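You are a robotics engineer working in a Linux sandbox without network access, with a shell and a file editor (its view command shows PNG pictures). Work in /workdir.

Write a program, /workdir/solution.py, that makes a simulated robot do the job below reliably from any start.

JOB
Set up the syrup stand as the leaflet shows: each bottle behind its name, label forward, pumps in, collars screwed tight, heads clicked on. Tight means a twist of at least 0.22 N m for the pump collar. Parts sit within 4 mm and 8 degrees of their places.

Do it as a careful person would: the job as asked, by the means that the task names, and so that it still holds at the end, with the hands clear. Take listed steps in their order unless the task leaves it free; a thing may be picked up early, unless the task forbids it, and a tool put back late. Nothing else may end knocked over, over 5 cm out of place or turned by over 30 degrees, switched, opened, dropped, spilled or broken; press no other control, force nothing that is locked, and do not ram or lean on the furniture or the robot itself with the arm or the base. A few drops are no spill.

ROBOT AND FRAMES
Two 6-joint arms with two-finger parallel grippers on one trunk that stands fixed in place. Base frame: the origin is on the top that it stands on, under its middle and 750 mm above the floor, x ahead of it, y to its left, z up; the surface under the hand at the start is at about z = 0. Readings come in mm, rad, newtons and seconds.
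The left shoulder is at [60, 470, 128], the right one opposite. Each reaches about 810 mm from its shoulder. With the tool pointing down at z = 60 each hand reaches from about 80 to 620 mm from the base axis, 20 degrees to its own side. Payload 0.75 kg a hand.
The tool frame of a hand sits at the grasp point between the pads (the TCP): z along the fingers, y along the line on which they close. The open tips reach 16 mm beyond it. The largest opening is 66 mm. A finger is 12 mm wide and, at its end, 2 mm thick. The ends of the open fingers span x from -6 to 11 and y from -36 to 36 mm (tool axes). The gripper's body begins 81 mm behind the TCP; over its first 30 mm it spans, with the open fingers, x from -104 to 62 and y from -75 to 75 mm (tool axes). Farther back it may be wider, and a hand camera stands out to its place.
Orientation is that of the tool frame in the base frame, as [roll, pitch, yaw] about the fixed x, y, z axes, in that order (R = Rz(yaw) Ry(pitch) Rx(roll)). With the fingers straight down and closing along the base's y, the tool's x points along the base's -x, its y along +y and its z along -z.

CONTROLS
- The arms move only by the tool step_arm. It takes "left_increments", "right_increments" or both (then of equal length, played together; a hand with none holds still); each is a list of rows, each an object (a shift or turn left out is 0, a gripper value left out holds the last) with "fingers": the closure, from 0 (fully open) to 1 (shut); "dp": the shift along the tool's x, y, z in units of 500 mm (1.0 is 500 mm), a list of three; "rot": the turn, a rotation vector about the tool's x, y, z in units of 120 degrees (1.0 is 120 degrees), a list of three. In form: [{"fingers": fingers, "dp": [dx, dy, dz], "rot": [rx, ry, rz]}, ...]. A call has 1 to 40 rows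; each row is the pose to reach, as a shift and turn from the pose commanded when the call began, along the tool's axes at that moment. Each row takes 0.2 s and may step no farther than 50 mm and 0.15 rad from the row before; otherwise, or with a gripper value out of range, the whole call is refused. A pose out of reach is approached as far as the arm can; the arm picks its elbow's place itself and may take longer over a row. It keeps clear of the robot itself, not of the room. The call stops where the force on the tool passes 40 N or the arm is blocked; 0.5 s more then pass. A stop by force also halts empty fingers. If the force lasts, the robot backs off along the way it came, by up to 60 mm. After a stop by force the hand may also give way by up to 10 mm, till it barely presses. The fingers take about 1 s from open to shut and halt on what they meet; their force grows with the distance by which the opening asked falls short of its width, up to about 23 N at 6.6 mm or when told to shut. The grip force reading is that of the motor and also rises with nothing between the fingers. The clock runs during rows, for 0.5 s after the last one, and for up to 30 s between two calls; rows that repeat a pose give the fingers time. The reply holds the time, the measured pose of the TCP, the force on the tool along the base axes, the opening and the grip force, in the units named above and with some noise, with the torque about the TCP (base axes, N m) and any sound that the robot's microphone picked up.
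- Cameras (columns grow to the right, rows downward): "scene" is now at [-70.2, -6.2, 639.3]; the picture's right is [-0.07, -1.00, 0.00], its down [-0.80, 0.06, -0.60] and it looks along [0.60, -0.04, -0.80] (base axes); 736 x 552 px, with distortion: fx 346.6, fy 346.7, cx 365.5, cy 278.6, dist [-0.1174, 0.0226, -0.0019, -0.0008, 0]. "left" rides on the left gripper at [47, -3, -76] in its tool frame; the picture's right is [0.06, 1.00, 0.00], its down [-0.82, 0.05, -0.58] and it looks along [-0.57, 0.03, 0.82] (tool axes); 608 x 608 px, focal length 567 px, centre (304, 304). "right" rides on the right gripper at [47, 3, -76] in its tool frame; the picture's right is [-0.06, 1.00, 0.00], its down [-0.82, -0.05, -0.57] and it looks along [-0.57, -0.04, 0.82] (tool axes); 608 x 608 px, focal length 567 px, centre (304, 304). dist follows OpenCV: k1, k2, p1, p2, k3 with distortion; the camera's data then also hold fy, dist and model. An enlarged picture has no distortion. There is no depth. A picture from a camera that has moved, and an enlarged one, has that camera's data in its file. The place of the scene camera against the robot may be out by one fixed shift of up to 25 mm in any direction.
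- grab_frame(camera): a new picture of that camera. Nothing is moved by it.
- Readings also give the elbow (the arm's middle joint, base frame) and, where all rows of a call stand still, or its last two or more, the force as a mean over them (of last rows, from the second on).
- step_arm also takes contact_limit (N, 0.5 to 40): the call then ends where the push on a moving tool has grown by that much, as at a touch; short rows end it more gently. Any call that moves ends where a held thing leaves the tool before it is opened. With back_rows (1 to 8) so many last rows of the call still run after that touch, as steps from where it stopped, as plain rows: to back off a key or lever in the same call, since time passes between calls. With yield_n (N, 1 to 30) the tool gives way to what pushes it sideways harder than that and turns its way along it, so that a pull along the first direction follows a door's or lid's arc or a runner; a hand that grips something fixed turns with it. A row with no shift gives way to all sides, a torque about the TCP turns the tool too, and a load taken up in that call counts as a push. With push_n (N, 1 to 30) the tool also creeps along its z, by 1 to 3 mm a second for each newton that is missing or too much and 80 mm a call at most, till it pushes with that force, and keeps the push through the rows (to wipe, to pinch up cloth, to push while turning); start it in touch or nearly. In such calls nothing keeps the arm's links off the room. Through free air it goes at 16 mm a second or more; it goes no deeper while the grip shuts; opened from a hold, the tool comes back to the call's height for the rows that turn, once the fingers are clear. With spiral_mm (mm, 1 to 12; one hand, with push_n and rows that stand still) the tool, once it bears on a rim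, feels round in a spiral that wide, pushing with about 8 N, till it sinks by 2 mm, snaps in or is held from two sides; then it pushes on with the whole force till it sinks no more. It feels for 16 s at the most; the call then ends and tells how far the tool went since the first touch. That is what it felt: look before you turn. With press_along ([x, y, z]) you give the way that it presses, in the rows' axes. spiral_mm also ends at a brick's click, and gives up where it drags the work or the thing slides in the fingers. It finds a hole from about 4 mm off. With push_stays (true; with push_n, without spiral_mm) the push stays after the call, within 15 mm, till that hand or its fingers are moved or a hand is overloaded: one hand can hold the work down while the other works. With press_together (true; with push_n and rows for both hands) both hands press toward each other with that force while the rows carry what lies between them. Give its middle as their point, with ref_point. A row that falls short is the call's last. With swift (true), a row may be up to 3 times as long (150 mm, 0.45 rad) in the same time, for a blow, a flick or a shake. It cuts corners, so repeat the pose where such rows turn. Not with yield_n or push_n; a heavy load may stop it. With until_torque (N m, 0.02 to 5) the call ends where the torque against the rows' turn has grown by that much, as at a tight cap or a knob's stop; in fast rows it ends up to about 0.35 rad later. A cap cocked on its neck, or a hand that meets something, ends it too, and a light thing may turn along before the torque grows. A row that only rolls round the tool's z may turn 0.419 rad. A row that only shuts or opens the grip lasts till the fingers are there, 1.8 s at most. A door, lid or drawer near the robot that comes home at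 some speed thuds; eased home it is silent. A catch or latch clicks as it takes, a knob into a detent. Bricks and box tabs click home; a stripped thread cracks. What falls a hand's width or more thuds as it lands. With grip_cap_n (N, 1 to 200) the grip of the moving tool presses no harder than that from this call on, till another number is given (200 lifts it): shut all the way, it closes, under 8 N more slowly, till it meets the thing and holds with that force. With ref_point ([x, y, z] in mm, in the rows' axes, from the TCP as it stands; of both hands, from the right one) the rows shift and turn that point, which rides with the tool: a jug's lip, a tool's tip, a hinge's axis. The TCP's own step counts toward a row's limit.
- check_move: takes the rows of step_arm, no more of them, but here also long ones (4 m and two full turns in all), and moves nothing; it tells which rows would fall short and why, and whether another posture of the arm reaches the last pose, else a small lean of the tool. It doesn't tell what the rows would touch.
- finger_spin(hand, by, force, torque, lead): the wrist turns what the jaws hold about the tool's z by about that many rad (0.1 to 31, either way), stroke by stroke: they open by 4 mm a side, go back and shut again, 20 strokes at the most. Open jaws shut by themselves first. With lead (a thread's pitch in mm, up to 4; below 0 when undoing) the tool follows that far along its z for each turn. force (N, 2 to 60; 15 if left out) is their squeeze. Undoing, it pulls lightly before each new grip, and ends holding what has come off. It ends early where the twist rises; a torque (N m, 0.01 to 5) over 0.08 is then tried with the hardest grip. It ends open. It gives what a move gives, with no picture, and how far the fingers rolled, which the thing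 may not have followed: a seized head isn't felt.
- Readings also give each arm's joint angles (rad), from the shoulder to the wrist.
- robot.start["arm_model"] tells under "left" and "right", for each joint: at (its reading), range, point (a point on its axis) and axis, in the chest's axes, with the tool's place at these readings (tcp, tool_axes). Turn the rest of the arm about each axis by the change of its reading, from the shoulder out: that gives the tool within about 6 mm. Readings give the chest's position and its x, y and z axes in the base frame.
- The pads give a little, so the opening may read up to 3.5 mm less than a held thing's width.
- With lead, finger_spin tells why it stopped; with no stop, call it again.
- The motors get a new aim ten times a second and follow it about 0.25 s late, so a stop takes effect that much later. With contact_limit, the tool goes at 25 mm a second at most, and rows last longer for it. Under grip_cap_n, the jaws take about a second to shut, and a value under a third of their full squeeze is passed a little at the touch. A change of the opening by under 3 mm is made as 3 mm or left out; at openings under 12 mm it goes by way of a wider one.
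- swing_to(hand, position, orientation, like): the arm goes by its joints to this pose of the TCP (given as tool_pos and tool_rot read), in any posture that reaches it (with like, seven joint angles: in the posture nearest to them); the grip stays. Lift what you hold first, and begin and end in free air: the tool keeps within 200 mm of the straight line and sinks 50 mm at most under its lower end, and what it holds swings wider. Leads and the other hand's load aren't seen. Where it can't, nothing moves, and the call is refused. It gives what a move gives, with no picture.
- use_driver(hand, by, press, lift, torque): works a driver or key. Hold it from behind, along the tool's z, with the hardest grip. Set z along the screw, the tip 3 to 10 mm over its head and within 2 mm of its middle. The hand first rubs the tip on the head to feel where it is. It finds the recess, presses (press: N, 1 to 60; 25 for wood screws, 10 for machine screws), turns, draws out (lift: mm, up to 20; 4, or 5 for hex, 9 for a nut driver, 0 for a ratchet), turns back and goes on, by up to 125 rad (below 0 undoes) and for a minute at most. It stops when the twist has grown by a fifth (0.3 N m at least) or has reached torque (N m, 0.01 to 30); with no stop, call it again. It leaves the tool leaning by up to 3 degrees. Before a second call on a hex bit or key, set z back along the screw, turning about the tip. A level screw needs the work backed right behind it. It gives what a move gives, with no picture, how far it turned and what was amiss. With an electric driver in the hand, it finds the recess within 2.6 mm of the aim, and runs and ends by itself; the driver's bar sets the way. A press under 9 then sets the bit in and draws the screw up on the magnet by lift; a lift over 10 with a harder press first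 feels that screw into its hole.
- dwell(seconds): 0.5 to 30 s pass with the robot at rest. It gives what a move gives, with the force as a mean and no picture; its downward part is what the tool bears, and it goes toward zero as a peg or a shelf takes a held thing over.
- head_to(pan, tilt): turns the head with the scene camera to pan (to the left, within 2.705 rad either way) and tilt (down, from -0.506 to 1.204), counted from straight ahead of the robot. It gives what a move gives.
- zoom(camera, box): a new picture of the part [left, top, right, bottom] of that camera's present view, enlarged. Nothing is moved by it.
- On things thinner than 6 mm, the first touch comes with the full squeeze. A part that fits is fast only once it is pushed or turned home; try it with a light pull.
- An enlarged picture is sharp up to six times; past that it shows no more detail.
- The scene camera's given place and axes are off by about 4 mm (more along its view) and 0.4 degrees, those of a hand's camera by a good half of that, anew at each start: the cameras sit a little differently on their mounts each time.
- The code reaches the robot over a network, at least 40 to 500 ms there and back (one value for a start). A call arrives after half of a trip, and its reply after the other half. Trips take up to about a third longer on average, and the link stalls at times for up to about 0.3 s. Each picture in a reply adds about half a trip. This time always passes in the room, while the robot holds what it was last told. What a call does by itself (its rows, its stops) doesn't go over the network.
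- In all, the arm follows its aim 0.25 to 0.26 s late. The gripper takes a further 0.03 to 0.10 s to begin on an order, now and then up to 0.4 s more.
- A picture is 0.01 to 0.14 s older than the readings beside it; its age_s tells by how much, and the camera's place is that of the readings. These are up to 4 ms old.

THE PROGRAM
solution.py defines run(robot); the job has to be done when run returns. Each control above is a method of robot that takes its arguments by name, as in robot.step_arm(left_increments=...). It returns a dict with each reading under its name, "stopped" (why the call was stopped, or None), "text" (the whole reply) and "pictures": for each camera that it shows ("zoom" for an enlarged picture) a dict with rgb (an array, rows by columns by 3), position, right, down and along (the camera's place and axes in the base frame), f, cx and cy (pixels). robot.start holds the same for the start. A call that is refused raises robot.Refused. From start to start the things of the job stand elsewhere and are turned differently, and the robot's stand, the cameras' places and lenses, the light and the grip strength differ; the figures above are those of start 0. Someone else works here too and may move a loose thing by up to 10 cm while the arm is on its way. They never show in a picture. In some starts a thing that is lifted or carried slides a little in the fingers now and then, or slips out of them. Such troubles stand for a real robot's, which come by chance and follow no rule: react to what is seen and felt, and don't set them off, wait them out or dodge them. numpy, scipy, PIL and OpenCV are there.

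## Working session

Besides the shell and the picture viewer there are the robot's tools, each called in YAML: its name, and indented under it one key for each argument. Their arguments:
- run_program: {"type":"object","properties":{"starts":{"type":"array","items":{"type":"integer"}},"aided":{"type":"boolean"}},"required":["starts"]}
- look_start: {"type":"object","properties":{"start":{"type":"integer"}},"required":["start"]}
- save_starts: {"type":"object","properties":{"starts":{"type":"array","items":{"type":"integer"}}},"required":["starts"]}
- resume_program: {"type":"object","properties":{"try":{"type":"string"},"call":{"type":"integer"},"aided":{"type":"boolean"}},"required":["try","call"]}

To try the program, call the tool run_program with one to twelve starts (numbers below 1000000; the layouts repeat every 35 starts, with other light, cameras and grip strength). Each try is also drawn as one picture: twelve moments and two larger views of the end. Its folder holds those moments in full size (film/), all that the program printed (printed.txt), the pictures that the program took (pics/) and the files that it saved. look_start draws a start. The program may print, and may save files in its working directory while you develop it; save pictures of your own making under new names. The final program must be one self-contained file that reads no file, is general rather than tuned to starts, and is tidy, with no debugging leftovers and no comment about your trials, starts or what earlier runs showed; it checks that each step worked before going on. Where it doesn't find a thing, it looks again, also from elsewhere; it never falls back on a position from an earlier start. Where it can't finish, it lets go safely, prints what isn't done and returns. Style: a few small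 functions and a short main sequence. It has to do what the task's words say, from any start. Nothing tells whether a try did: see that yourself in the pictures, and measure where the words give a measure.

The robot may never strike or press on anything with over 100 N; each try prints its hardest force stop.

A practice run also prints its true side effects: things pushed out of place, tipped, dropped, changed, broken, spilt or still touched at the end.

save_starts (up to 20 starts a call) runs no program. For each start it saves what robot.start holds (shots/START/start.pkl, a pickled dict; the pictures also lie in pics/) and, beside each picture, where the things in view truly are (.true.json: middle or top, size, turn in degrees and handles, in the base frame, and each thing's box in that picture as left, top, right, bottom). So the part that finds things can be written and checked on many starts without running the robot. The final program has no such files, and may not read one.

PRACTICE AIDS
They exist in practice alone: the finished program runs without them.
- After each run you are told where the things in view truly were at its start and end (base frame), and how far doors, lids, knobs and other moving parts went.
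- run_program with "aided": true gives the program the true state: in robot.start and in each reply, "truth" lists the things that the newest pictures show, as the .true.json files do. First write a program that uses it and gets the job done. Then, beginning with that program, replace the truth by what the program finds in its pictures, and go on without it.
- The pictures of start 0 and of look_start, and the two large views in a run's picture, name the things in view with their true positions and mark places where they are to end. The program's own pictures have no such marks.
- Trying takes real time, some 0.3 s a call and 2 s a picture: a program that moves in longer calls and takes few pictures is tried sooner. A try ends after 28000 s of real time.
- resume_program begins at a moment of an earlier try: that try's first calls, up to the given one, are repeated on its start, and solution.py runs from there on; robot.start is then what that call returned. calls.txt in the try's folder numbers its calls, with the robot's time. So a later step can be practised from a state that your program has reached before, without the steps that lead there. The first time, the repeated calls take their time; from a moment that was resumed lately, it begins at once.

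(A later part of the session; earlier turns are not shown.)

```bash
cd /workdir && cat src/f_job.py
```

```text
# ---------------------------------------------------------------- handling

def sight(cell, arm, thing, sigmas):
    """Correct a thing's pose by a look from the hand, if need be by a second one from farther off."""
    cocked = thing.kind is HEAD and thing.pose[2, 3] > 100 and (3, 3, 3, 10, 10, 6)
    pose, support = cell.relocate(arm.look(), thing, sigmas, cocked)
    if support < thing.kind.least:
        arm.move(arm.tool() @ upright(z=-20), 10)
        pose, support = cell.relocate(arm.look(), thing, sigmas, cocked)
    if support < thing.kind.least:
        cell.forget(thing)
        raise Trouble(f"a {thing.kind.name} is not where it should be")
    thing.pose = pose


def refit(cell, arm, view, near, far):
    """Correct how the hand holds its part."""
    pose, support = cell.relocate(view, arm.load, near, far, arm.tool())
    if support > 0.45:
        arm.load.pose, arm.held = pose, inv(arm.tool()) @ pose


def check_grip(arm):
    if not arm.holds(arm.load.kind):
        raise Trouble(f"a {arm.load.kind.name} has slipped from the fingers")


def gauge(cell, arm):
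    """Check that the hand still holds its part and measure how, since it may have slid; gives the picture."""
    check_grip(arm)
    view = arm.look()
    if arm.load.kind in (BOTTLE, FALLEN):  # its foot is out of the hand camera's sight
        refit(cell, arm, cell.close_up(arm.load), (1.5, 1.5, 1.5, 1, 1.5, 1.5), (3, 1.5, 4, 1, 6, 3))
        refit(cell, arm, view, (1.5, 1, 1.5, 0.3, 0.3, 1), (4, 1.5, 5, 0.3, 0.3, 2))
    else:
        refit(cell, arm, view, (1.5, 1, 1.5, 1, 1, 2), (4, 1.5, 5, 1.5 if arm.load.kind is PUMP else 4, 7, 5))
    return view


def let_go(arm, thing):
    """Open the fingers and draw them back the way they came."""
    arm.grip(thing.opening, grip_cap_n=200)
    arm.move(arm.tool() @ upright(z=-HOVER), 15)


def close_in(cell, arm, thing, grasp):
    """From just above, bring the open fingers round a thing."""
    T, expected = thing.pose @ grasp, thing.pose
    arm.move(T @ upright(z=-27), 10)
    arm.creep(T, 10)
    if norm((arm.tool() - T)[:3, 3]) > 6:
        let_go(arm, thing)
        raise Trouble(f"the fingers met something on their way to a {thing.kind.name}")
    sight(cell, arm, thing, (1.5, 1.5, 1, FIXED, FIXED, 2))
    arm.settle(frame(np.diff(apply(np.array([expected, thing.pose]), [[0, 0, thing.kind.grip]]), axis=0)[0, 0]) @ T)


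def turn_spout(cell, arm, head, grasp):
    """Come in level with slanting fingers, so that a tip pushes the spout of a head out of their way."""
    T = head.pose @ grasp
    behind = frame(-60 * T[:3, 2] * (1, 1, 0)) @ T
    arm.move(behind, 10)
    arm.settle(behind)
    arm.creep(T, 8)
    arm.move(T @ upright(z=-HOVER), 10)
    sight(cell, arm, head, (4, 4, 1, FIXED, FIXED, 10))


def approach(cell, thing, goal):
    """Bring the hand that suits a part and its goal over the part; gives the arm and the grasp."""
    for _ in range(4):
        cost, arm, come, hold = cell.plan(thing, thing.pose, goal)
        if cost > BLOCKED:
            break
        expected, lean = thing.pose, FIXED if thing.pose[2, 3] < 150 else 3
        arm.grip(thing.opening, grip_cap_n=200)
        thing.tried.append((arm, come))
        cell.travel(arm, thing.pose @ come @ upright(z=-HOVER))
        sight(cell, arm, thing, (4, 4, 2, lean, lean, 4))
        if abs(yaw_of(inv(expected) @ thing.pose)) < 12:
            if thing.kind is not HEAD or not 65 < abs(yaw_of(come @ DOWN)) < 115:
                return arm, come, hold
            turn_spout(cell, arm, thing, come)
        thing.tried.pop()
    thing.hemmed = True
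    raise Trouble(f"a {thing.kind.name} is out of reach")


def pick(cell, thing, goal):
    """Lift a part in a grasp that suits its goal; gives the arm."""
    arm, come, hold = approach(cell, thing, goal)
    close_in(cell, arm, thing, come)
    held, origin = inv(arm.tool()) @ thing.pose @ come @ inv(hold), thing.pose
    arm.grip(0)
    if not arm.holds(thing.kind):
        let_go(arm, thing)
        raise Trouble(f"the fingers missed a {thing.kind.name}")
    arm.load, arm.origin, arm.goal = thing, origin, goal
    arm.held = upright(y=-apply(held, [0, 0, thing.kind.grip])[1]) @ held
    arm.move(lifted(arm.tool(), thing.kind.stages[0]), 15)
    gauge(cell, arm)
    arm.origin = upright(*origin[:3, 3], yaw_of(thing.pose))
    return arm


def take_aim(cell, arm, goal, base):
    """Carry the held part to near its goal and look at what it goes onto; gives the goal as it shows from there."""
    T = raised(goal, arm.load.kind.stages[0]) @ inv(arm.held)
    if base and arm.load.kind in (COLLAR, HEAD):  # the part would hide its base
        aside = arm.aimed(T, np.r_[goal[:2, 3], 165], 22)
        T = aside if cell.cost(arm, aside[None], arm.opening, loaded=True)[0] < 80 else T
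    cell.travel(arm, T)
    if base and cell.track(cell.stand):
        raise Trouble("the stand has been shifted")
    view = gauge(cell, arm)
    pose, support = cell.locate(view, base, (1.5, 1.5, 1, FIXED, FIXED, 0.3)) if base else (None, 0)
    return frame((pose - base.pose)[:3, 3]) @ goal if support > 0.68 else goal


def lower(cell, arm, goal, force):
    """Lower the held part towards its goal till the hand bears `force`; gives by how much it has stayed short."""
    high, low = arm.load.kind.stages
    over = lambda height: raised(goal, height) @ inv(arm.held)
    arm.move(over(high), 15)
    arm.move(over(low), 10)
    gauge(cell, arm)
    arm.settle(over(low))
    arm.creep(over(-4), np.clip(low / 10, 2.6, 10), force)
    gauge(cell, arm)
    return (arm.tool() - over(0))[2, 3]


def place(cell, arm, goal, base=None):
    """Put the held part at `goal` and let go; `base` is the thing that it goes into or onto."""
    thing, kind = arm.load, arm.load.kind
    cost, goal = cell.leaving(arm, goal)
    if cost > BLOCKED:
        raise Trouble(f"a {kind.name} cannot be put down the way it is held")
    for force in kind.pushes:
        aim = take_aim(cell, arm, goal, base)
        short = lower(cell, arm, aim, force)
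        if short < (kind.slack if base else 12):
            thing.pose, thing.tried, thing.hemmed, arm.load = aim, [], False, None
            arm.grip(kind.width + 7)
            let_go(arm, thing)
            return
        arm.move(raised(arm.tool(), max(kind.stages[0] - short, 10)), 15)
    raise Trouble(f"a {kind.name} does not go home")


def ease(cell, thing, goal, direct):
    """Set a part down elsewhere first if that makes its way much easier than `direct`."""
    if direct > 90:
        cost, site = cell.halfway(thing, goal)
        if cost + 50 < direct:
            arm = pick(cell, thing, site)
            place(cell, arm, cell.halfway(thing, goal, arm)[1])


def put_on(cell, thing, slot):
    """Bring a part to its place in a slot and check that it sits there."""
    goal, base = cell.seat(slot, thing.kind.seat), (slot.parts or [cell.stand])[-1]
    if slot.parts:
        goal[:2, 3] = base.pose[:2, 3]
    if thing.kind is not PUMP:
        ease(cell, thing, goal, cell.plan(thing, thing.pose, goal)[0])
    arm = pick(cell, thing, goal)
    place(cell, arm, goal, base)
    sight(cell, arm, thing, (1.5, 1.5, thing.kind.slack / 3, 1.5, 1.5, 4))
    if thing.pose[2, 3] > goal[2, 3] + 6:
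        raise Trouble(f"a {thing.kind.name} does not sit right")
    thing.pose = goal if base is cell.stand else upright(*thing.pose[:2, 3], goal[2, 3], yaw_of(thing.pose))
    slot.parts.append(thing)


def put_back(cell, arm):
    """Put the held part where it was taken from or, failing that, on a free place."""
    try:
        place(cell, arm, arm.origin)
    except Trouble:
        if not arm.load or arm.load.kind is PUMP:
            raise
        check_grip(arm)
        arm.origin = cell.halfway(arm.load, arm.goal, arm)[1]
        place(cell, arm, arm.origin)


def recover(cell):
    """Put back what a hand still holds, and draw the hands clear."""
    for arm in cell.arms:
        if arm.load and not arm.holds(arm.load.kind):
            arm.load.pose = min(arm.origin, arm.goal, key=lambda site: apart(site, arm.tool()))
            arm.load = None
        if arm.load:
            put_back(cell, arm)
        elif arm.tool()[2, 3] < CRUISE:
            arm.grip(max(arm.opening + 12, 40) if arm.opening < 36 else arm.opening, grip_cap_n=200)
            arm.move(lifted(arm.tool()), 15)
            arm.move(at_least(arm.tool(), CRUISE), 15)


# ---------------------------------------------------------------- the steps of the leaflet

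def turn_to_label(cell, bottle):
    """Look at a bottle's faces till it is clear which has the label; its x then points that way."""
    cell.read_faces(cell.close_up(bottle), bottle)
    for yaw in sorted(range(0, 360, 90), key=lambda yaw: -abs(wrap(yaw_of(bottle.pose) + yaw))):
        if not any(bottle.faces.values()) and len(bottle.faces) < 3 and yaw not in bottle.faces:
            if view := cell.observe(apply(bottle.pose, [0, 0, 70]), yaw_of(bottle.pose) + yaw + 180, 15):
                cell.read_faces(view, bottle)
    yaw = max(range(0, 360, 90), key=lambda yaw: bottle.faces.get(yaw, 0.5))
    bottle.pose = bottle.pose @ upright(yaw=yaw)
    bottle.faces = {(face - yaw) % 360: score for face, score in bottle.faces.items()}


def make_room(cell, slot):
    """Move out the small parts that will be hemmed in once a bottle stands in this slot."""
    for thing in cell.loose(COLLAR) + cell.loose(HEAD):
        if apart(thing.pose, cell.seat(slot)) < 150:
            goal = cell.seat(cell.slots[1], thing.kind.seat)
            now = cell.plan(thing, thing.pose, goal)[0]
            cell.things.append(Thing(BOTTLE, cell.seat(slot)))
            later = cell.plan(thing, thing.pose, goal)[0]
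            cell.things.pop()
            if later > now + 60:
                ease(cell, thing, goal, later)


def choose_bottle(cell, slot):
    """The bottle whose colour goes with a slot's name plate; a hidden plate gets the one that is left over."""
    bottles, slots = cell.seek(BOTTLE), [s for s in cell.slots if not s.parts]
    cell.park()
    view = cell.close_up(cell.stand)
    hues = np.array([cell.read_plate(view, s) for s in slots])
    if np.isnan(hues).sum() > 1 and np.isnan(hues[slots.index(slot)]):
        raise Trouble("a name plate is hidden")
    misfits = np.nan_to_num(np.abs(wrap(hues[:, None] - [bottle.hue for bottle in bottles])), nan=25)
    for i, j in zip(*linear_sum_assignment(misfits)):
        if slots[i] is slot:
            return bottles[j]
    raise Trouble("a bottle is not to be found")


def stand_up(cell, bottle):
    """Make out which end of a fallen bottle has the neck, and stand it on a free place."""
    end_for_end, neck = upright(x=-34.5, yaw=180), np.zeros(2)
    for view in filter(None, (cell.close_up(bottle), cell.observe(apply(bottle.pose, [-17, 0, 56])))):
        pose, _ = cell.locate(view, bottle, (4, 4, 1.5, FIXED, FIXED, 3))
        neck += [view.evidence(FALLEN_NECK, T, 0.25) for T in (pose, pose @ end_for_end)]
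    if neck[1] > neck[0]:
        bottle.pose = bottle.pose @ end_for_end
    sites = [site @ inv(TOPPLED) for site in cell.free_sites(bottle, bottle.pose)]
    if not sites:
        raise Trouble("there is no room to stand a bottle up")
    site = min(sites, key=lambda site: cell.plan(bottle, bottle.pose, site)[0])
    ease(cell, bottle, site, cell.plan(bottle, bottle.pose, site)[0])
    place(cell, pick(cell, bottle, site), site)
    bottle.kind, bottle.pose = BOTTLE, site @ TOPPLED
    cell.survey()


def set_bottle(cell, slot):
    make_room(cell, slot)
    while (bottle := choose_bottle(cell, slot)).kind is FALLEN:
        stand_up(cell, bottle)
    turn_to_label(cell, bottle)
    put_on(cell, bottle, slot)
    cell.survey()
    bottle.faces = {}
    cell.read_faces(cell.close_up(bottle), bottle)
    if not bottle.faces.get(0, True):
        slot.parts.remove(bottle)
        raise Trouble("a label does not face forward")


def easiest(cell, kind, slot):
    """The loose part that lies on the slot already, or else the one that is easiest to bring there."""
    goal = cell.seat(slot, kind.seat)
    return min(cell.seek(kind), key=lambda t: (apart(t.pose, goal) > 30, cell.plan(t, t.pose, goal)[0]))


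def set_pump(cell, slot):
    put_on(cell, easiest(cell, PUMP, slot), slot)


def set_collar(cell, slot):
    put_on(cell, easiest(cell, COLLAR, slot), slot)


def tighten(arm):
    """Turn on in small steps with the full grip; tells whether the twist rose well over what is asked."""
    arm.roll(0.06)
    friction = arm.twist
    arm.grip(0, grip_cap_n=200)
    for _ in range(16):
        arm.roll(0.05)
        if arm.twist - friction > 0.33:
            return True
    return False


def come_over(cell, thing, grasp, height):
    """Bring the nearer hand over a part in the stand, facing away from its shoulder; gives the arm and the grasp."""
    arm = min(cell.arms, key=lambda arm: apart(thing.pose, arm.base(arm.error) @ frame(arm.shoulder)))
    grasp = upright(yaw=arm.bearing(thing.pose) - yaw_of(thing.pose)) @ grasp
    arm.grip(thing.kind.opening, grip_cap_n=200)
    cell.travel(arm, raised(thing.pose @ grasp, height))
    return arm, grasp


def screw(cell, slot):
    """Run a collar down stroke by stroke with a light grip, then tighten it."""
    collar, snug, straight = slot.parts[2], False, hand_pose([0, 0, COLLAR.grip + 8], 0)
    arm, grasp = come_over(cell, collar, straight, HOVER)
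    sight(cell, arm, collar, (4, 4, 2, FIXED, FIXED, FIXED))
    close_in(cell, arm, collar, grasp)
    for _ in range(9):
        arm.roll((-1 if snug else -2.7) - arm.q[5])
        sight(cell, arm, collar, (1.5, 1.5, 2.5, FIXED, FIXED, FIXED))
        arm.settle(upright(*collar.pose[:3, 3], yaw_of(arm.tool() @ DOWN)) @ straight)
        if snug and tighten(arm):
            break
        arm.grip(0, grip_cap_n=10)
        snug = bool(arm.roll(2.7 - arm.q[5], push_n=3, until_torque=0.1)["stopped"])
        arm.grip(COLLAR.opening)
    else:
        raise Trouble("a collar does not get tight")
    let_go(arm, collar)
    sight(cell, arm, collar, (1.5, 1.5, 2.5, FIXED, FIXED, FIXED))
    if collar.pose[2, 3] - cell.seat(slot, TIGHT)[2, 3] > 3.5:
        raise Trouble("a collar is stuck before it is down")
    collar.pose[2, 3] = cell.seat(slot, TIGHT)[2, 3]


def set_head(cell, slot):
    put_on(cell, easiest(cell, HEAD, slot), slot)


def press(cell, arm, head, tips, home):
    """Press a head down with the flat ends of the fingers; tells whether it was heard to click, or is down."""
    T = upright(*head.pose[:2, 3], home[2, 3], yaw_of(head.pose)) @ tips
    arm.grip(15)
    arm.move(raised(T, 18), 10)
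    arm.settle(raised(T, 18))
    snapped = arm.creep(raised(T, -19), 3.5, 27)
    down = (arm.tool() - T)[2, 3] < -0.5
    arm.move(raised(T, 27), 12)
    arm.grip(HEAD.opening)
    head.pose, _ = cell.locate(arm.look(), head, (2, 2, 4, 3, 3, 4))
    return snapped or (down and head.pose[2, 3] < home[2, 3] + 2.5)


def turn_head(cell, head, by):
    """Turn a head on its stem, with a light grip."""
    turned = head.pose @ upright(yaw=by)
    arm, come, _ = approach(cell, head, turned)
    close_in(cell, arm, head, come)
    arm.grip(0, grip_cap_n=10)
    arm.move(head.pose @ upright(yaw=by) @ inv(head.pose) @ arm.tool(), 10)
    let_go(arm, head)
    head.pose = turned


def click(cell, slot):
    """Click a head on, once it points forward."""
    head, home = slot.parts[3], cell.seat(slot, CLICKED)
    arm, tips = come_over(cell, head, hand_pose([0, 0, 38], 0), 22)
    sight(cell, arm, head, (2, 2, 2, 2, 2, 5))
    if lean_of(head.pose) > 11:
        slot.parts.remove(head)
        raise Trouble("a head is cocked on its stem")
    if abs(askew := yaw_of(inv(home) @ head.pose)) > 4:
        turn_head(cell, head, np.clip(-askew, -60, 60))
        raise Trouble("a head did not point forward")
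    if not any(press(cell, arm, head, tips, home) for _ in range(3)):
        raise Trouble("a head does not click")


STEPS = {"bottle in": set_bottle, "pump in": set_pump, "collar on": set_collar, "collar tight": screw,
         "head on": set_head, "head clicked": click}
FIRST_STEP = 0, 1, 2, 4, 6  # the step that puts on the first, the second, ... part


def work(cell):
    """Do each step for all three slots; after a mishap, clear up, look round and try again."""
    failures, upset = Counter(), False
    turn = lambda slot: (slot.done, failures[slot, slot.done], -slot.y if slot.done else slot.y)
    while (slot := min(cell.slots, key=turn)).done < len(STEPS):
        try:
            if upset:
                recover(cell)
                cell.survey()
            upset = False
            list(STEPS.values())[slot.done](cell, slot)
            slot.done += 1
        except (Trouble, cell.robot.Refused) as trouble:
            failures[slot, slot.done] += 1
            if failures[slot, slot.done] > 5:
                raise
            print(f"Trying again: {trouble}.")
            upset, slot.done = True, min(slot.done, FIRST_STEP[len(slot.parts)])


def run(robot):
    cell = Cell(robot)
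    try:
        cell.park()
        cell.find_furniture()
        cell.find_parts()
        for arm in cell.arms:
            cell.calibrate(arm)
        cell.survey()
        work(cell)
    except Exception as trouble:
        print(f"Stopped: {trouble}. Not done:", [list(STEPS)[slot.done:] for slot in cell.slots])
        for _ in range(3):
            with suppress(Trouble, robot.Refused):
                recover(cell)
    with suppress(Trouble, robot.Refused):
        cell.park()
```

run_program:
  starts: [400,401,402,403,404,405,406,407,408,409,410,411]
  aided: false

```text
start 400: the program ran to its end; ended at 1515 s after 845 calls; force stops 0; side effects: none; picture: runs/057_start400/film.png
truly, at the start (base frame, mm): vanilla syrup middle [190.0, 266.0, 66.0], turned -110.0 degrees; dip pump middle [383.0, -205.0, 82.0], turned -90.0 degrees; cherry syrup middle [395.0, 112.0, 66.0], turned 86.0 degrees; dip pump middle [383.0, -260.0, 82.0], turned -90.0 degrees; mint syrup middle [146.0, 154.0, 66.0], turned -75.0 degrees; dip pump middle [383.0, -315.0, 82.0], turned -90.0 degrees; pump collar middle [125.0, -183.0, 10.0], turned -74.0 degrees; pump head middle [199.0, -319.0, 10.0], turned -11.0 degrees; pump collar middle [268.0, -214.0, 10.0], turned -89.0 degrees; pump head middle [340.0, -198.0, 10.0], turned 2.0 degrees; pump collar middle [344.0, -117.0, 10.0], turned -102.0 degrees; pump head middle [299.0, -309.0, 10.0], turned -7.0 degrees; syrup stand middle [263.0, -30.0, 17.0], turned -90.0 degrees; syrup leaflet middle [537.0, -23.0, 133.0], turned -90.0 degrees
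truly, at the end (base frame, mm): vanilla syrup middle [263.0, 54.0, 76.0], turned -91.0 degrees; dip pump middle [263.0, -30.0, 100.0], turned -10.0 degrees; cherry syrup middle [263.0, -30.0, 76.0], turned -92.0 degrees; dip pump middle [264.0, -115.0, 100.0], turned -69.0 degrees; mint syrup middle [263.0, -115.0, 76.0], turned -92.0 degrees; dip pump middle [264.0, 55.0, 100.0], turned -79.0 degrees; pump collar middle [263.0, -30.0, 140.0], turned -165.0 degrees; pump head middle [247.0, 55.0, 176.0], turned -90.0 degrees; pump collar middle [263.0, -115.0, 140.0], turned -84.0 degrees; pump head middle [246.0, -30.0, 176.0], turned -90.0 degrees; pump collar middle [263.0, 54.0, 140.0], turned -122.0 degrees; pump head middle [247.0, -115.0, 176.0], turned -90.0 degrees; domed thumb nut middle [333.0, 520.0, 10.0], turned -90.0 degrees; thumb nut middle [263.0, 520.0, 9.0], turned -90.0 degrees; crank middle [391.0, 451.0, 19.0], turned -93.0 degrees; grounds drawer middle [248.0, 409.0, 21.0], turned -86.0 degrees

start 401: the program ran to its end; ended at 1492 s after 728 calls; force stops 0; side effects: none; picture: runs/057_start401/film.png
truly, at the start (base frame, mm): vanilla syrup middle [255.0, 253.0, 66.0], turned -101.0 degrees; dip pump middle [383.0, -205.0, 82.0], turned -90.0 degrees; cherry syrup middle [411.0, 127.0, 66.0], turned 71.0 degrees; dip pump middle [383.0, -260.0, 82.0], turned -90.0 degrees; mint syrup middle [100.0, 114.0, 66.0], turned -81.0 degrees; dip pump middle [383.0, -315.0, 82.0], turned -90.0 degrees; pump collar middle [109.0, -228.0, 10.0], turned -121.0 degrees; pump head middle [245.0, -209.0, 10.0], turned 4.0 degrees; pump collar middle [183.0, -201.0, 10.0], turned -127.0 degrees; pump head middle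 [183.0, -336.0, 10.0], turned -15.0 degrees; pump collar middle [353.0, -106.0, 10.0], turned -106.0 degrees; pump head middle [276.0, -355.0, 10.0], turned -33.0 degrees; crank middle [391.0, 451.0, 19.0], turned -93.0 degrees; domed thumb nut middle [333.0, 520.0, 10.0], turned -90.0 degrees; thumb nut middle [263.0, 520.0, 9.0], turned -90.0 degrees; grounds drawer middle [248.0, 409.0, 21.0], turned -86.0 degrees
truly, at the end (base frame, mm): vanilla syrup middle [262.0, 56.0, 76.0], turned -91.0 degrees; dip pump middle [263.0, -30.0, 100.0], turned -69.0 degrees; cherry syrup middle [263.0, -30.0, 76.0], turned -91.0 degrees; dip pump middle [263.0, -115.0, 100.0], turned -80.0 degrees; mint syrup middle [263.0, -115.0, 76.0], turned -92.0 degrees; dip pump middle [263.0, 56.0, 100.0], turned -93.0 degrees; pump collar middle [262.0, 56.0, 140.0], turned 120.0 degrees; pump head middle [246.0, 55.0, 176.0], turned -90.0 degrees; pump collar middle [263.0, -30.0, 140.0], turned -129.0 degrees; pump head middle [247.0, -30.0, 176.0], turned -90.0 degrees; pump collar middle [263.0, -115.0, 140.0], turned -147.0 degrees; pump head middle [247.0, -115.0, 176.0], turned -91.0 degrees; crank middle [391.0, 451.0, 19.0], turned -93.0 degrees; domed thumb nut middle [333.0, 520.0, 10.0], turned -90.0 degrees; thumb nut middle [263.0, 520.0, 9.0], turned -90.0 degrees; grounds drawer middle [248.0, 409.0, 21.0], turned -86.0 degrees

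start 402: the program ran to its end; ended at 1171 s after 727 calls; force stops 0; side effects: none; picture: runs/057_start402/film.png
truly, at the start (base frame, mm): vanilla syrup middle [294.0, 149.0, 66.0], turned -84.0 degrees; dip pump middle [383.0, -255.0, 82.0], turned -90.0 degrees; cherry syrup middle [396.0, -6.0, 66.0], turned -122.0 degrees; dip pump middle [383.0, -310.0, 82.0], turned -90.0 degrees; mint syrup middle [169.0, 123.0, 66.0], turned -166.0 degrees; dip pump middle [383.0, -365.0, 82.0], turned -90.0 degrees; pump collar middle [164.0, -156.0, 10.0], turned -53.0 degrees; pump head middle [212.0, -265.0, 10.0], turned -22.0 degrees; pump collar middle [141.0, -284.0, 10.0], turned -104.0 degrees; pump head middle [178.0, -375.0, 10.0], turned -20.0 degrees; pump collar middle [290.0, -287.0, 10.0], turned -80.0 degrees; pump head middle [311.0, -374.0, 10.0], turned 7.0 degrees; mill case middle [313.0, 610.0, 53.0], turned -90.0 degrees; thumb nut middle [263.0, 470.0, 9.0], turned -90.0 degrees; domed thumb nut middle [333.0, 470.0, 10.0], turned -90.0 degrees; thumb nut middle [198.0, 470.0, 9.0], turned -90.0 degrees
truly, at the end (base frame, mm): vanilla syrup middle [263.0, 5.0, 76.0], turned -93.0 degrees; dip pump middle [263.0, -165.0, 100.0], turned -91.0 degrees; cherry syrup middle [263.0, -80.0, 76.0], turned -92.0 degrees; dip pump middle [263.0, 5.0, 100.0], turned 54.0 degrees; mint syrup middle [263.0, -165.0, 76.0], turned -92.0 degrees; dip pump middle [263.0, -80.0, 100.0], turned 67.0 degrees; pump collar middle [263.0, -80.0, 140.0], turned -73.0 degrees; pump head middle [247.0, 6.0, 176.0], turned -92.0 degrees; pump collar middle [263.0, 5.0, 140.0], turned 149.0 degrees; pump head middle [246.0, -80.0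, 176.0], turned -89.0 degrees; pump collar middle [263.0, -165.0, 140.0], turned -105.0 degrees; pump head middle [246.0, -165.0, 176.0], turned -90.0 degrees; mill case middle [313.0, 610.0, 53.0], turned -90.0 degrees; domed thumb nut middle [333.0, 470.0, 10.0], turned -90.0 degrees; thumb nut middle [263.0, 470.0, 9.0], turned -90.0 degrees; crank middle [391.0, 401.0, 19.0], turned -93.0 degrees

start 403: the program ran to its end; ended at 1375 s after 785 calls; force stops 0; side effects: none; picture: runs/057_start403/film.png
truly, at the start (base frame, mm): vanilla syrup middle [290.0, 155.0, 66.0], turned -98.0 degrees; dip pump middle [383.0, -205.0, 82.0], turned -90.0 degrees; cherry syrup middle [388.0, 113.0, 66.0], turned -69.0 degrees; dip pump middle [383.0, -260.0, 82.0], turned -90.0 degrees; mint syrup middle [85.0, 141.0, 66.0], turned -122.0 degrees; dip pump middle [383.0, -315.0, 82.0], turned -90.0 degrees; pump collar middle [120.0, -106.0, 10.0], turned -63.0 degrees; pump head middle [133.0, -238.0, 10.0], turned -6.0 degrees; pump collar middle [380.0, -124.0, 10.0], turned -59.0 degrees; pump head middle [202.0, -209.0, 10.0], turned -5.0 degrees; pump collar middle [275.0, -238.0, 10.0], turned -62.0 degrees; pump head middle [331.0, -245.0, 10.0], turned -6.0 degrees; crank middle [391.0, 451.0, 19.0], turned -93.0 degrees; domed thumb nut middle [333.0, 520.0, 10.0], turned -90.0 degrees; thumb nut middle [263.0, 520.0, 9.0], turned -90.0 degrees; grounds drawer middle [248.0, 409.0, 21.0], turned -86.0 degrees
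truly, at the end (base frame, mm): vanilla syrup middle [263.0, 55.0, 76.0], turned -92.0 degrees; dip pump middle [263.0, -115.0, 100.0], turned -88.0 degrees; cherry syrup middle [263.0, -30.0, 76.0], turned -92.0 degrees; dip pump middle [263.0, -30.0, 100.0], turned 48.0 degrees; mint syrup middle [263.0, -115.0, 76.0], turned -92.0 degrees; dip pump middle [263.0, 55.0, 100.0], turned -33.0 degrees; pump collar middle [263.0, 55.0, 140.0], turned -35.0 degrees; pump head middle [246.0, 56.0, 176.0], turned -90.0 degrees; pump collar middle [263.0, -115.0, 140.0], turned -85.0 degrees; pump head middle [246.0, -29.0, 176.0], turned -90.0 degrees; pump collar middle [263.0, -30.0, 140.0], turned -54.0 degrees; pump head middle [246.0, -115.0, 176.0], turned -89.0 degrees; domed thumb nut middle [333.0, 520.0, 10.0], turned -90.0 degrees; thumb nut middle [263.0, 520.0, 9.0], turned -90.0 degrees; crank middle [391.0, 451.0, 19.0], turned -93.0 degrees; grounds drawer middle [248.0, 409.0, 21.0], turned -86.0 degrees

start 404: the program ran to its end; ended at 1093 s after 702 calls; force stops 0; side effects: none; picture: runs/057_start404/film.png
truly, at the start (base frame, mm): vanilla syrup middle [380.0, 189.0, 66.0], turned -21.0 degrees; dip pump middle [383.0, -255.0, 82.0], turned -90.0 degrees; cherry syrup middle [387.0, 69.0, 66.0], turned -66.0 degrees; dip pump middle [383.0, -310.0, 82.0], turned -90.0 degrees; mint syrup middle [133.0, 30.0, 66.0], turned -125.0 degrees; dip pump middle [383.0, -365.0, 82.0], turned -90.0 degrees; pump collar middle [97.0, -231.0, 10.0], turned -54.0 degrees; pump head middle [183.0, -350.0, 10.0], turned 5.0 degrees; pump collar middle [171.0, -198.0, 10.0], turned -97.0 degrees; pump head middle [129.0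, -325.0, 10.0], turned 2.0 degrees; pump collar middle [352.0, -175.0, 10.0], turned -61.0 degrees; pump head middle [283.0, -359.0, 10.0], turned 81.0 degrees; crank middle [391.0, 401.0, 19.0], turned -93.0 degrees; domed thumb nut middle [333.0, 470.0, 10.0], turned -90.0 degrees; mill case middle [313.0, 610.0, 53.0], turned -90.0 degrees; mill leaflet middle [567.0, 610.0, 133.0], turned -90.0 degrees
truly, at the end (base frame, mm): vanilla syrup middle [263.0, 4.0, 76.0], turned -90.0 degrees; dip pump middle [263.0, -165.0, 100.0], turned -91.0 degrees; cherry syrup middle [263.0, -80.0, 76.0], turned -91.0 degrees; dip pump middle [263.0, -80.0, 100.0], turned 62.0 degrees; mint syrup middle [263.0, -165.0, 76.0], turned -91.0 degrees; dip pump middle [263.0, 4.0, 100.0], turned 59.0 degrees; pump collar middle [263.0, 4.0, 140.0], turned -147.0 degrees; pump head middle [246.0, -165.0, 176.0], turned -89.0 degrees; pump collar middle [263.0, -80.0, 140.0], turned -148.0 degrees; pump head middle [246.0, -80.0, 176.0], turned -89.0 degrees; pump collar middle [263.0, -165.0, 140.0], turned -10.0 degrees; pump head middle [246.0, 4.0, 176.0], turned -91.0 degrees; mill case middle [313.0, 610.0, 53.0], turned -90.0 degrees; domed thumb nut middle [333.0, 470.0, 10.0], turned -90.0 degrees; thumb nut middle [263.0, 470.0, 9.0], turned -90.0 degrees; crank middle [391.0, 401.0, 19.0], turned -93.0 degrees

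start 405: the program ran to its end; ended at 1424 s after 750 calls; force stops 0; side effects: none; picture: runs/057_start405/film.png
truly, at the start (base frame, mm): vanilla syrup middle [258.0, 182.0, 66.0], turned -80.0 degrees; dip pump middle [383.0, -255.0, 82.0], turned -90.0 degrees; cherry syrup middle [382.0, -6.0, 66.0], turned -126.0 degrees; dip pump middle [383.0, -310.0, 82.0], turned -90.0 degrees; mint syrup middle [152.0, 57.0, 66.0], turned -117.0 degrees; dip pump middle [383.0, -365.0, 82.0], turned -90.0 degrees; pump collar middle [113.0, -188.0, 10.0], turned 55.0 degrees; pump head middle [122.0, -342.0, 10.0], turned 16.0 degrees; pump collar middle [357.0, -180.0, 10.0], turned -88.0 degrees; pump head middle [242.0, -378.0, 10.0], turned 28.0 degrees; pump collar middle [418.0, -146.0, 10.0], turned 67.0 degrees; pump head middle [240.0, -292.0, 10.0], turned -27.0 degrees; crank middle [391.0, 401.0, 19.0], turned -93.0 degrees; domed thumb nut middle [333.0, 470.0, 10.0], turned -90.0 degrees; mill case middle [313.0, 610.0, 53.0], turned -90.0 degrees; mill leaflet middle [567.0, 610.0, 133.0], turned -90.0 degrees
truly, at the end (base frame, mm): vanilla syrup middle [263.0, 5.0, 76.0], turned -92.0 degrees; dip pump middle [263.0, -165.0, 100.0], turned -89.0 degrees; cherry syrup middle [263.0, -80.0, 76.0], turned -93.0 degrees; dip pump middle [262.0, -80.0, 100.0], turned 56.0 degrees; mint syrup middle [263.0, -165.0, 76.0], turned -92.0 degrees; dip pump middle [264.0, 4.0, 100.0], turned -41.0 degrees; pump collar middle [263.0, -80.0, 140.0], turned 46.0 degrees; pump head middle [246.0, -165.0, 176.0], turned -90.0 degrees; pump collar middle [263.0, 5.0, 140.0], turned 137.0 degrees; pump head middle [247.0, 5.0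, 176.0], turned -91.0 degrees; pump collar middle [263.0, -165.0, 140.0], turned 56.0 degrees; pump head middle [246.0, -80.0, 176.0], turned -89.0 degrees; domed thumb nut middle [333.0, 470.0, 10.0], turned -90.0 degrees; mill case middle [313.0, 610.0, 53.0], turned -90.0 degrees; thumb nut middle [263.0, 470.0, 9.0], turned -90.0 degrees; crank middle [391.0, 401.0, 19.0], turned -93.0 degrees
Trying again: a collar is not where it should be.

start 406: the program ran to its end; ended at 1406 s after 757 calls; force stops 0; side effects: none; picture: runs/057_start406/film.png
truly, at the start (base frame, mm): vanilla syrup middle [289.0, 280.0, 66.0], turned -115.0 degrees; dip pump middle [383.0, -205.0, 82.0], turned -90.0 degrees; cherry syrup middle [421.0, 167.0, 66.0], turned -110.0 degrees; dip pump middle [383.0, -260.0, 82.0], turned -90.0 degrees; mint syrup middle [201.0, 186.0, 66.0], turned -103.0 degrees; dip pump middle [383.0, -315.0, 82.0], turned -90.0 degrees; pump collar middle [149.0, -237.0, 10.0], turned -67.0 degrees; pump head middle [89.0, -319.0, 10.0], turned -23.0 degrees; pump collar middle [120.0, -158.0, 10.0], turned -88.0 degrees; pump head middle [264.0, -310.0, 10.0], turned -6.0 degrees; pump collar middle [223.0, -246.0, 10.0], turned 86.0 degrees; pump head middle [325.0, -279.0, 10.0], turned 29.0 degrees; crank middle [391.0, 451.0, 19.0], turned -93.0 degrees; domed thumb nut middle [333.0, 520.0, 10.0], turned -90.0 degrees; thumb nut middle [263.0, 520.0, 9.0], turned -90.0 degrees; grounds drawer middle [248.0, 409.0, 21.0], turned -86.0 degrees
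truly, at the end (base frame, mm): vanilla syrup middle [264.0, 54.0, 76.0], turned -91.0 degrees; dip pump middle [264.0, -115.0, 100.0], turned -14.0 degrees; cherry syrup middle [263.0, -30.0, 76.0], turned -92.0 degrees; dip pump middle [263.0, -30.0, 100.0], turned -22.0 degrees; mint syrup middle [263.0, -115.0, 76.0], turned -92.0 degrees; dip pump middle [263.0, 54.0, 100.0], turned -41.0 degrees; pump collar middle [264.0, 54.0, 140.0], turned 27.0 degrees; pump head middle [246.0, -30.0, 176.0], turned -89.0 degrees; pump collar middle [263.0, -30.0, 140.0], turned 170.0 degrees; pump head middle [247.0, 55.0, 176.0], turned -90.0 degrees; pump collar middle [263.0, -115.0, 140.0], turned 58.0 degrees; pump head middle [247.0, -115.0, 176.0], turned -90.0 degrees; domed thumb nut middle [333.0, 520.0, 10.0], turned -90.0 degrees; crank middle [391.0, 451.0, 19.0], turned -93.0 degrees; thumb nut middle [263.0, 520.0, 9.0], turned -90.0 degrees; grounds drawer middle [248.0, 409.0, 21.0], turned -86.0 degrees

start 407: the program ran to its end; ended at 1218 s after 769 calls; force stops 0; side effects: none; picture: runs/057_start407/film.png
truly, at the start (base frame, mm): vanilla syrup middle [343.0, 177.0, 66.0], turned -123.0 degrees; dip pump middle [383.0, -255.0, 82.0], turned -90.0 degrees; cherry syrup middle [391.0, 93.0, 66.0], turned -83.0 degrees; dip pump middle [383.0, -310.0, 82.0], turned -90.0 degrees; mint syrup middle [151.0, 129.0, 66.0], turned -73.0 degrees; dip pump middle [383.0, -365.0, 82.0], turned -90.0 degrees; pump collar middle [102.0, -218.0, 10.0], turned -121.0 degrees; pump head middle [180.0, -391.0, 10.0], turned -29.0 degrees; pump collar middle [251.0, -275.0, 10.0], turned -95.0 degrees; pump head middle [274.0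, -356.0, 10.0], turned -3.0 degrees; pump collar middle [315.0, -288.0, 10.0], turned -84.0 degrees; pump head middle [338.0, -380.0, 10.0], turned -6.0 degrees; crank middle [391.0, 401.0, 19.0], turned -93.0 degrees; domed thumb nut middle [333.0, 470.0, 10.0], turned -90.0 degrees; mill case middle [313.0, 610.0, 53.0], turned -90.0 degrees; mill leaflet middle [567.0, 610.0, 133.0], turned -90.0 degrees
truly, at the end (base frame, mm): vanilla syrup middle [263.0, 5.0, 76.0], turned -92.0 degrees; dip pump middle [264.0, -165.0, 100.0], turned -89.0 degrees; cherry syrup middle [263.0, -80.0, 76.0], turned -92.0 degrees; dip pump middle [263.0, -80.0, 100.0], turned 67.0 degrees; mint syrup middle [263.0, -165.0, 76.0], turned -91.0 degrees; dip pump middle [263.0, 5.0, 100.0], turned -92.0 degrees; pump collar middle [263.0, 5.0, 140.0], turned 148.0 degrees; pump head middle [247.0, -80.0, 176.0], turned -90.0 degrees; pump collar middle [263.0, -80.0, 140.0], turned -157.0 degrees; pump head middle [247.0, 5.0, 176.0], turned -90.0 degrees; pump collar middle [263.0, -165.0, 140.0], turned -89.0 degrees; pump head middle [247.0, -165.0, 177.0], turned -90.0 degrees; mill case middle [313.0, 610.0, 53.0], turned -90.0 degrees; domed thumb nut middle [333.0, 470.0, 10.0], turned -90.0 degrees; thumb nut middle [263.0, 470.0, 9.0], turned -90.0 degrees; crank middle [391.0, 401.0, 19.0], turned -93.0 degrees

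start 408: the program ran to its end; ended at 1121 s after 730 calls; force stops 0; side effects: none; picture: runs/057_start408/film.png
truly, at the start (base frame, mm): vanilla syrup middle [155.0, 225.0, 66.0], turned 80.0 degrees; dip pump middle [383.0, -255.0, 82.0], turned -90.0 degrees; cherry syrup middle [424.0, 114.0, 66.0], turned -92.0 degrees; dip pump middle [383.0, -310.0, 82.0], turned -90.0 degrees; mint syrup middle [124.0, 11.0, 66.0], turned -120.0 degrees; dip pump middle [383.0, -365.0, 82.0], turned -90.0 degrees; pump collar middle [125.0, -237.0, 10.0], turned 155.0 degrees; pump head middle [151.0, -327.0, 10.0], turned -20.0 degrees; pump collar middle [233.0, -267.0, 10.0], turned -171.0 degrees; pump head middle [245.0, -357.0, 10.0], turned -22.0 degrees; pump collar middle [293.0, -268.0, 10.0], turned 140.0 degrees; pump head middle [331.0, -348.0, 10.0], turned -5.0 degrees; mill case middle [313.0, 610.0, 53.0], turned -90.0 degrees; thumb nut middle [263.0, 470.0, 9.0], turned -90.0 degrees; domed thumb nut middle [333.0, 470.0, 10.0], turned -90.0 degrees; thumb nut middle [198.0, 470.0, 9.0], turned -90.0 degrees
truly, at the end (base frame, mm): vanilla syrup middle [263.0, 5.0, 76.0], turned -92.0 degrees; dip pump middle [263.0, -165.0, 100.0], turned -91.0 degrees; cherry syrup middle [263.0, -80.0, 76.0], turned -92.0 degrees; dip pump middle [263.0, -80.0, 100.0], turned 67.0 degrees; mint syrup middle [263.0, -165.0, 76.0], turned -91.0 degrees; dip pump middle [263.0, 5.0, 100.0], turned 56.0 degrees; pump collar middle [263.0, 5.0, 140.0], turned 62.0 degrees; pump head middle [246.0, -80.0, 176.0], turned -90.0 degrees; pump collar middle [263.0, -80.0, 140.0], turned 180.0 degrees; pump head middle [247.0, 6.0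, 176.0], turned -91.0 degrees; pump collar middle [263.0, -165.0, 140.0], turned 135.0 degrees; pump head middle [247.0, -166.0, 176.0], turned -88.0 degrees; mill case middle [313.0, 610.0, 53.0], turned -90.0 degrees; domed thumb nut middle [333.0, 470.0, 10.0], turned -90.0 degrees; thumb nut middle [263.0, 470.0, 9.0], turned -90.0 degrees; crank middle [391.0, 401.0, 19.0], turned -93.0 degrees

start 409: the program ran to its end; ended at 1332 s after 719 calls; force stops 0; side effects: none; picture: runs/057_start409/film.png
truly, at the start (base frame, mm): vanilla syrup middle [300.0, 187.0, 66.0], turned -76.0 degrees; dip pump middle [383.0, -255.0, 82.0], turned -90.0 degrees; cherry syrup middle [380.0, -18.0, 66.0], turned -121.0 degrees; dip pump middle [383.0, -310.0, 82.0], turned -90.0 degrees; mint syrup middle [116.0, -4.0, 66.0], turned -67.0 degrees; dip pump middle [383.0, -365.0, 82.0], turned -90.0 degrees; pump collar middle [146.0, -197.0, 10.0], turned -85.0 degrees; pump head middle [56.0, -261.0, 10.0], turned -27.0 degrees; pump collar middle [200.0, -259.0, 10.0], turned -121.0 degrees; pump head middle [135.0, -273.0, 10.0], turned 1.0 degrees; pump collar middle [308.0, -248.0, 10.0], turned -71.0 degrees; pump head middle [272.0, -408.0, 10.0], turned 40.0 degrees; mill case middle [313.0, 610.0, 53.0], turned -90.0 degrees; thumb nut middle [263.0, 470.0, 9.0], turned -90.0 degrees; domed thumb nut middle [333.0, 470.0, 10.0], turned -90.0 degrees; thumb nut middle [198.0, 470.0, 9.0], turned -90.0 degrees
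truly, at the end (base frame, mm): vanilla syrup middle [263.0, 5.0, 76.0], turned -91.0 degrees; dip pump middle [264.0, -165.0, 100.0], turned -72.0 degrees; cherry syrup middle [263.0, -80.0, 76.0], turned -91.0 degrees; dip pump middle [263.0, -80.0, 100.0], turned 57.0 degrees; mint syrup middle [264.0, -165.0, 76.0], turned -91.0 degrees; dip pump middle [263.0, 5.0, 100.0], turned 70.0 degrees; pump collar middle [263.0, 5.0, 140.0], turned 5.0 degrees; pump head middle [246.0, 5.0, 176.0], turned -90.0 degrees; pump collar middle [263.0, -80.0, 140.0], turned -130.0 degrees; pump head middle [247.0, -80.0, 176.0], turned -91.0 degrees; pump collar middle [264.0, -165.0, 140.0], turned -61.0 degrees; pump head middle [247.0, -165.0, 176.0], turned -90.0 degrees; mill case middle [313.0, 610.0, 53.0], turned -90.0 degrees; domed thumb nut middle [333.0, 470.0, 10.0], turned -90.0 degrees; thumb nut middle [263.0, 470.0, 9.0], turned -90.0 degrees; crank middle [391.0, 401.0, 19.0], turned -93.0 degrees

start 410: the program ran to its end; ended at 1316 s after 812 calls; force stops 0; side effects: none; picture: runs/057_start410/film.png
truly, at the start (base frame, mm): vanilla syrup middle [247.0, 154.0, 66.0], turned -94.0 degrees; dip pump middle [383.0, -305.0, 82.0], turned -90.0 degrees; cherry syrup middle [373.0, 107.0, 66.0], turned 34.0 degrees; dip pump middle [383.0, -360.0, 82.0], turned -90.0 degrees; mint syrup middle [282.0, 67.0, 66.0], turned -96.0 degrees; dip pump middle [383.0, -415.0, 82.0], turned -90.0 degrees; pump collar middle [163.0, -223.0, 10.0], turned -84.0 degrees; pump head middle [138.0, -353.0, 10.0], turned -101.0 degrees; pump collar middle [157.0, -286.0, 10.0], turned -113.0 degrees; pump head middle [194.0, -431.0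, 10.0], turned -22.0 degrees; pump collar middle [271.0, -306.0, 10.0], turned -107.0 degrees; pump head middle [261.0, -368.0, 10.0], turned 88.0 degrees; mill case middle [313.0, 560.0, 53.0], turned -90.0 degrees; thumb nut middle [263.0, 420.0, 9.0], turned -90.0 degrees; domed thumb nut middle [333.0, 420.0, 10.0], turned -90.0 degrees; thumb nut middle [198.0, 420.0, 9.0], turned -90.0 degrees
truly, at the end (base frame, mm): vanilla syrup middle [263.0, -45.0, 76.0], turned -92.0 degrees; dip pump middle [262.0, -215.0, 100.0], turned -92.0 degrees; cherry syrup middle [263.0, -130.0, 76.0], turned -92.0 degrees; dip pump middle [263.0, -130.0, 100.0], turned 17.0 degrees; mint syrup middle [263.0, -215.0, 76.0], turned -92.0 degrees; dip pump middle [263.0, -45.0, 100.0], turned 18.0 degrees; pump collar middle [263.0, -130.0, 140.0], turned -95.0 degrees; pump head middle [247.0, -130.0, 176.0], turned -90.0 degrees; pump collar middle [263.0, -45.0, 140.0], turned -124.0 degrees; pump head middle [246.0, -216.0, 177.0], turned -90.0 degrees; pump collar middle [263.0, -215.0, 140.0], turned -117.0 degrees; pump head middle [247.0, -45.0, 176.0], turned -90.0 degrees; mill case middle [313.0, 560.0, 53.0], turned -90.0 degrees; domed thumb nut middle [333.0, 420.0, 10.0], turned -90.0 degrees; thumb nut middle [263.0, 420.0, 9.0], turned -90.0 degrees; thumb nut middle [198.0, 420.0, 9.0], turned -90.0 degrees
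Trying again: a collar is not where it should be.
Trying again: the fingers met something on their way to a head.
Trying again: the fingers met something on their way to a head.
Trying again: the fingers met something on their way to a head.

start 411: the program ran to its end; ended at 1175 s after 762 calls; force stops 0; side effects: none; picture: runs/057_start411/film.png
truly, at the start (base frame, mm): vanilla syrup middle [208.0, 188.0, 66.0], turned -172.0 degrees; dip pump middle [383.0, -255.0, 82.0], turned -90.0 degrees; cherry syrup middle [315.0, 155.0, 66.0], turned 130.0 degrees; dip pump middle [383.0, -310.0, 82.0], turned -90.0 degrees; mint syrup middle [119.0, 77.0, 66.0], turned -59.0 degrees; dip pump middle [383.0, -365.0, 82.0], turned -90.0 degrees; pump collar middle [152.0, -207.0, 10.0], turned -68.0 degrees; pump head middle [169.0, -292.0, 10.0], turned 3.0 degrees; pump collar middle [240.0, -291.0, 10.0], turned -70.0 degrees; pump head middle [242.0, -402.0, 10.0], turned -18.0 degrees; pump collar middle [327.0, -292.0, 10.0], turned -93.0 degrees; pump head middle [303.0, -369.0, 10.0], turned -21.0 degrees; crank middle [391.0, 401.0, 19.0], turned -93.0 degrees; domed thumb nut middle [333.0, 470.0, 10.0], turned -90.0 degrees; mill case middle [313.0, 610.0, 53.0], turned -90.0 degrees; mill leaflet middle [567.0, 610.0, 133.0], turned -90.0 degrees
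truly, at the end (base frame, mm): vanilla syrup middle [263.0, 5.0, 76.0], turned -92.0 degrees; dip pump middle [263.0, -80.0, 100.0], turned -21.0 degrees; cherry syrup middle [263.0, -80.0, 76.0], turned -92.0 degrees; dip pump middle [263.0, -166.0, 100.0], turned -92.0 degrees; mint syrup middle [263.0, -166.0, 76.0], turned -90.0 degrees; dip pump middle [263.0, 5.0, 100.0], turned 47.0 degrees; pump collar middle [263.0, -80.0, 140.0], turned -105.0 degrees; pump head middle [246.0, 5.0, 176.0], turned -91.0 degrees; pump collar middle [263.0, 5.0, 140.0], turned -111.0 degrees; pump head middle [246.0, -80.0, 176.0], turned -89.0 degrees; pump collar middle [263.0, -166.0, 140.0], turned -119.0 degrees; pump head middle [246.0, -166.0, 176.0], turned -90.0 degrees; mill case middle [313.0, 610.0, 53.0], turned -90.0 degrees; domed thumb nut middle [333.0, 470.0, 10.0], turned -90.0 degrees; thumb nut middle [263.0, 470.0, 9.0], turned -90.0 degrees; crank middle [391.0, 401.0, 19.0], turned -93.0 degrees
```

```bash
cd /workdir && ls runs/057_start410 && head -5 runs/057_start410/calls.txt | cut -c1-300 && for s in 400 401 402 403 404 405 406 407 408 409 410 411; do echo $s $(grep -ci "snap" runs/057_start$s/calls.txt) $(grep -ci "thud" runs/057_start$s/calls.txt) $(grep -ci "crack" runs/057_start$s/calls.txt); done
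```

```text
calls.txt
film
film.png
pics
printed.txt
solution.py
1 2.6 s step_arm
2 3.8 s head_to
3 3.9 s grab_frame
4 4.1 s zoom
5 16.4 s zoom
400 0 0 0
401 0 0 0
402 0 0 0
403 0 0 0
404 0 0 0
405 0 0 0
406 0 0 0
407 0 0 0
408 0 0 0
409 0 0 0
410 0 0 0
411 0 0 0
```

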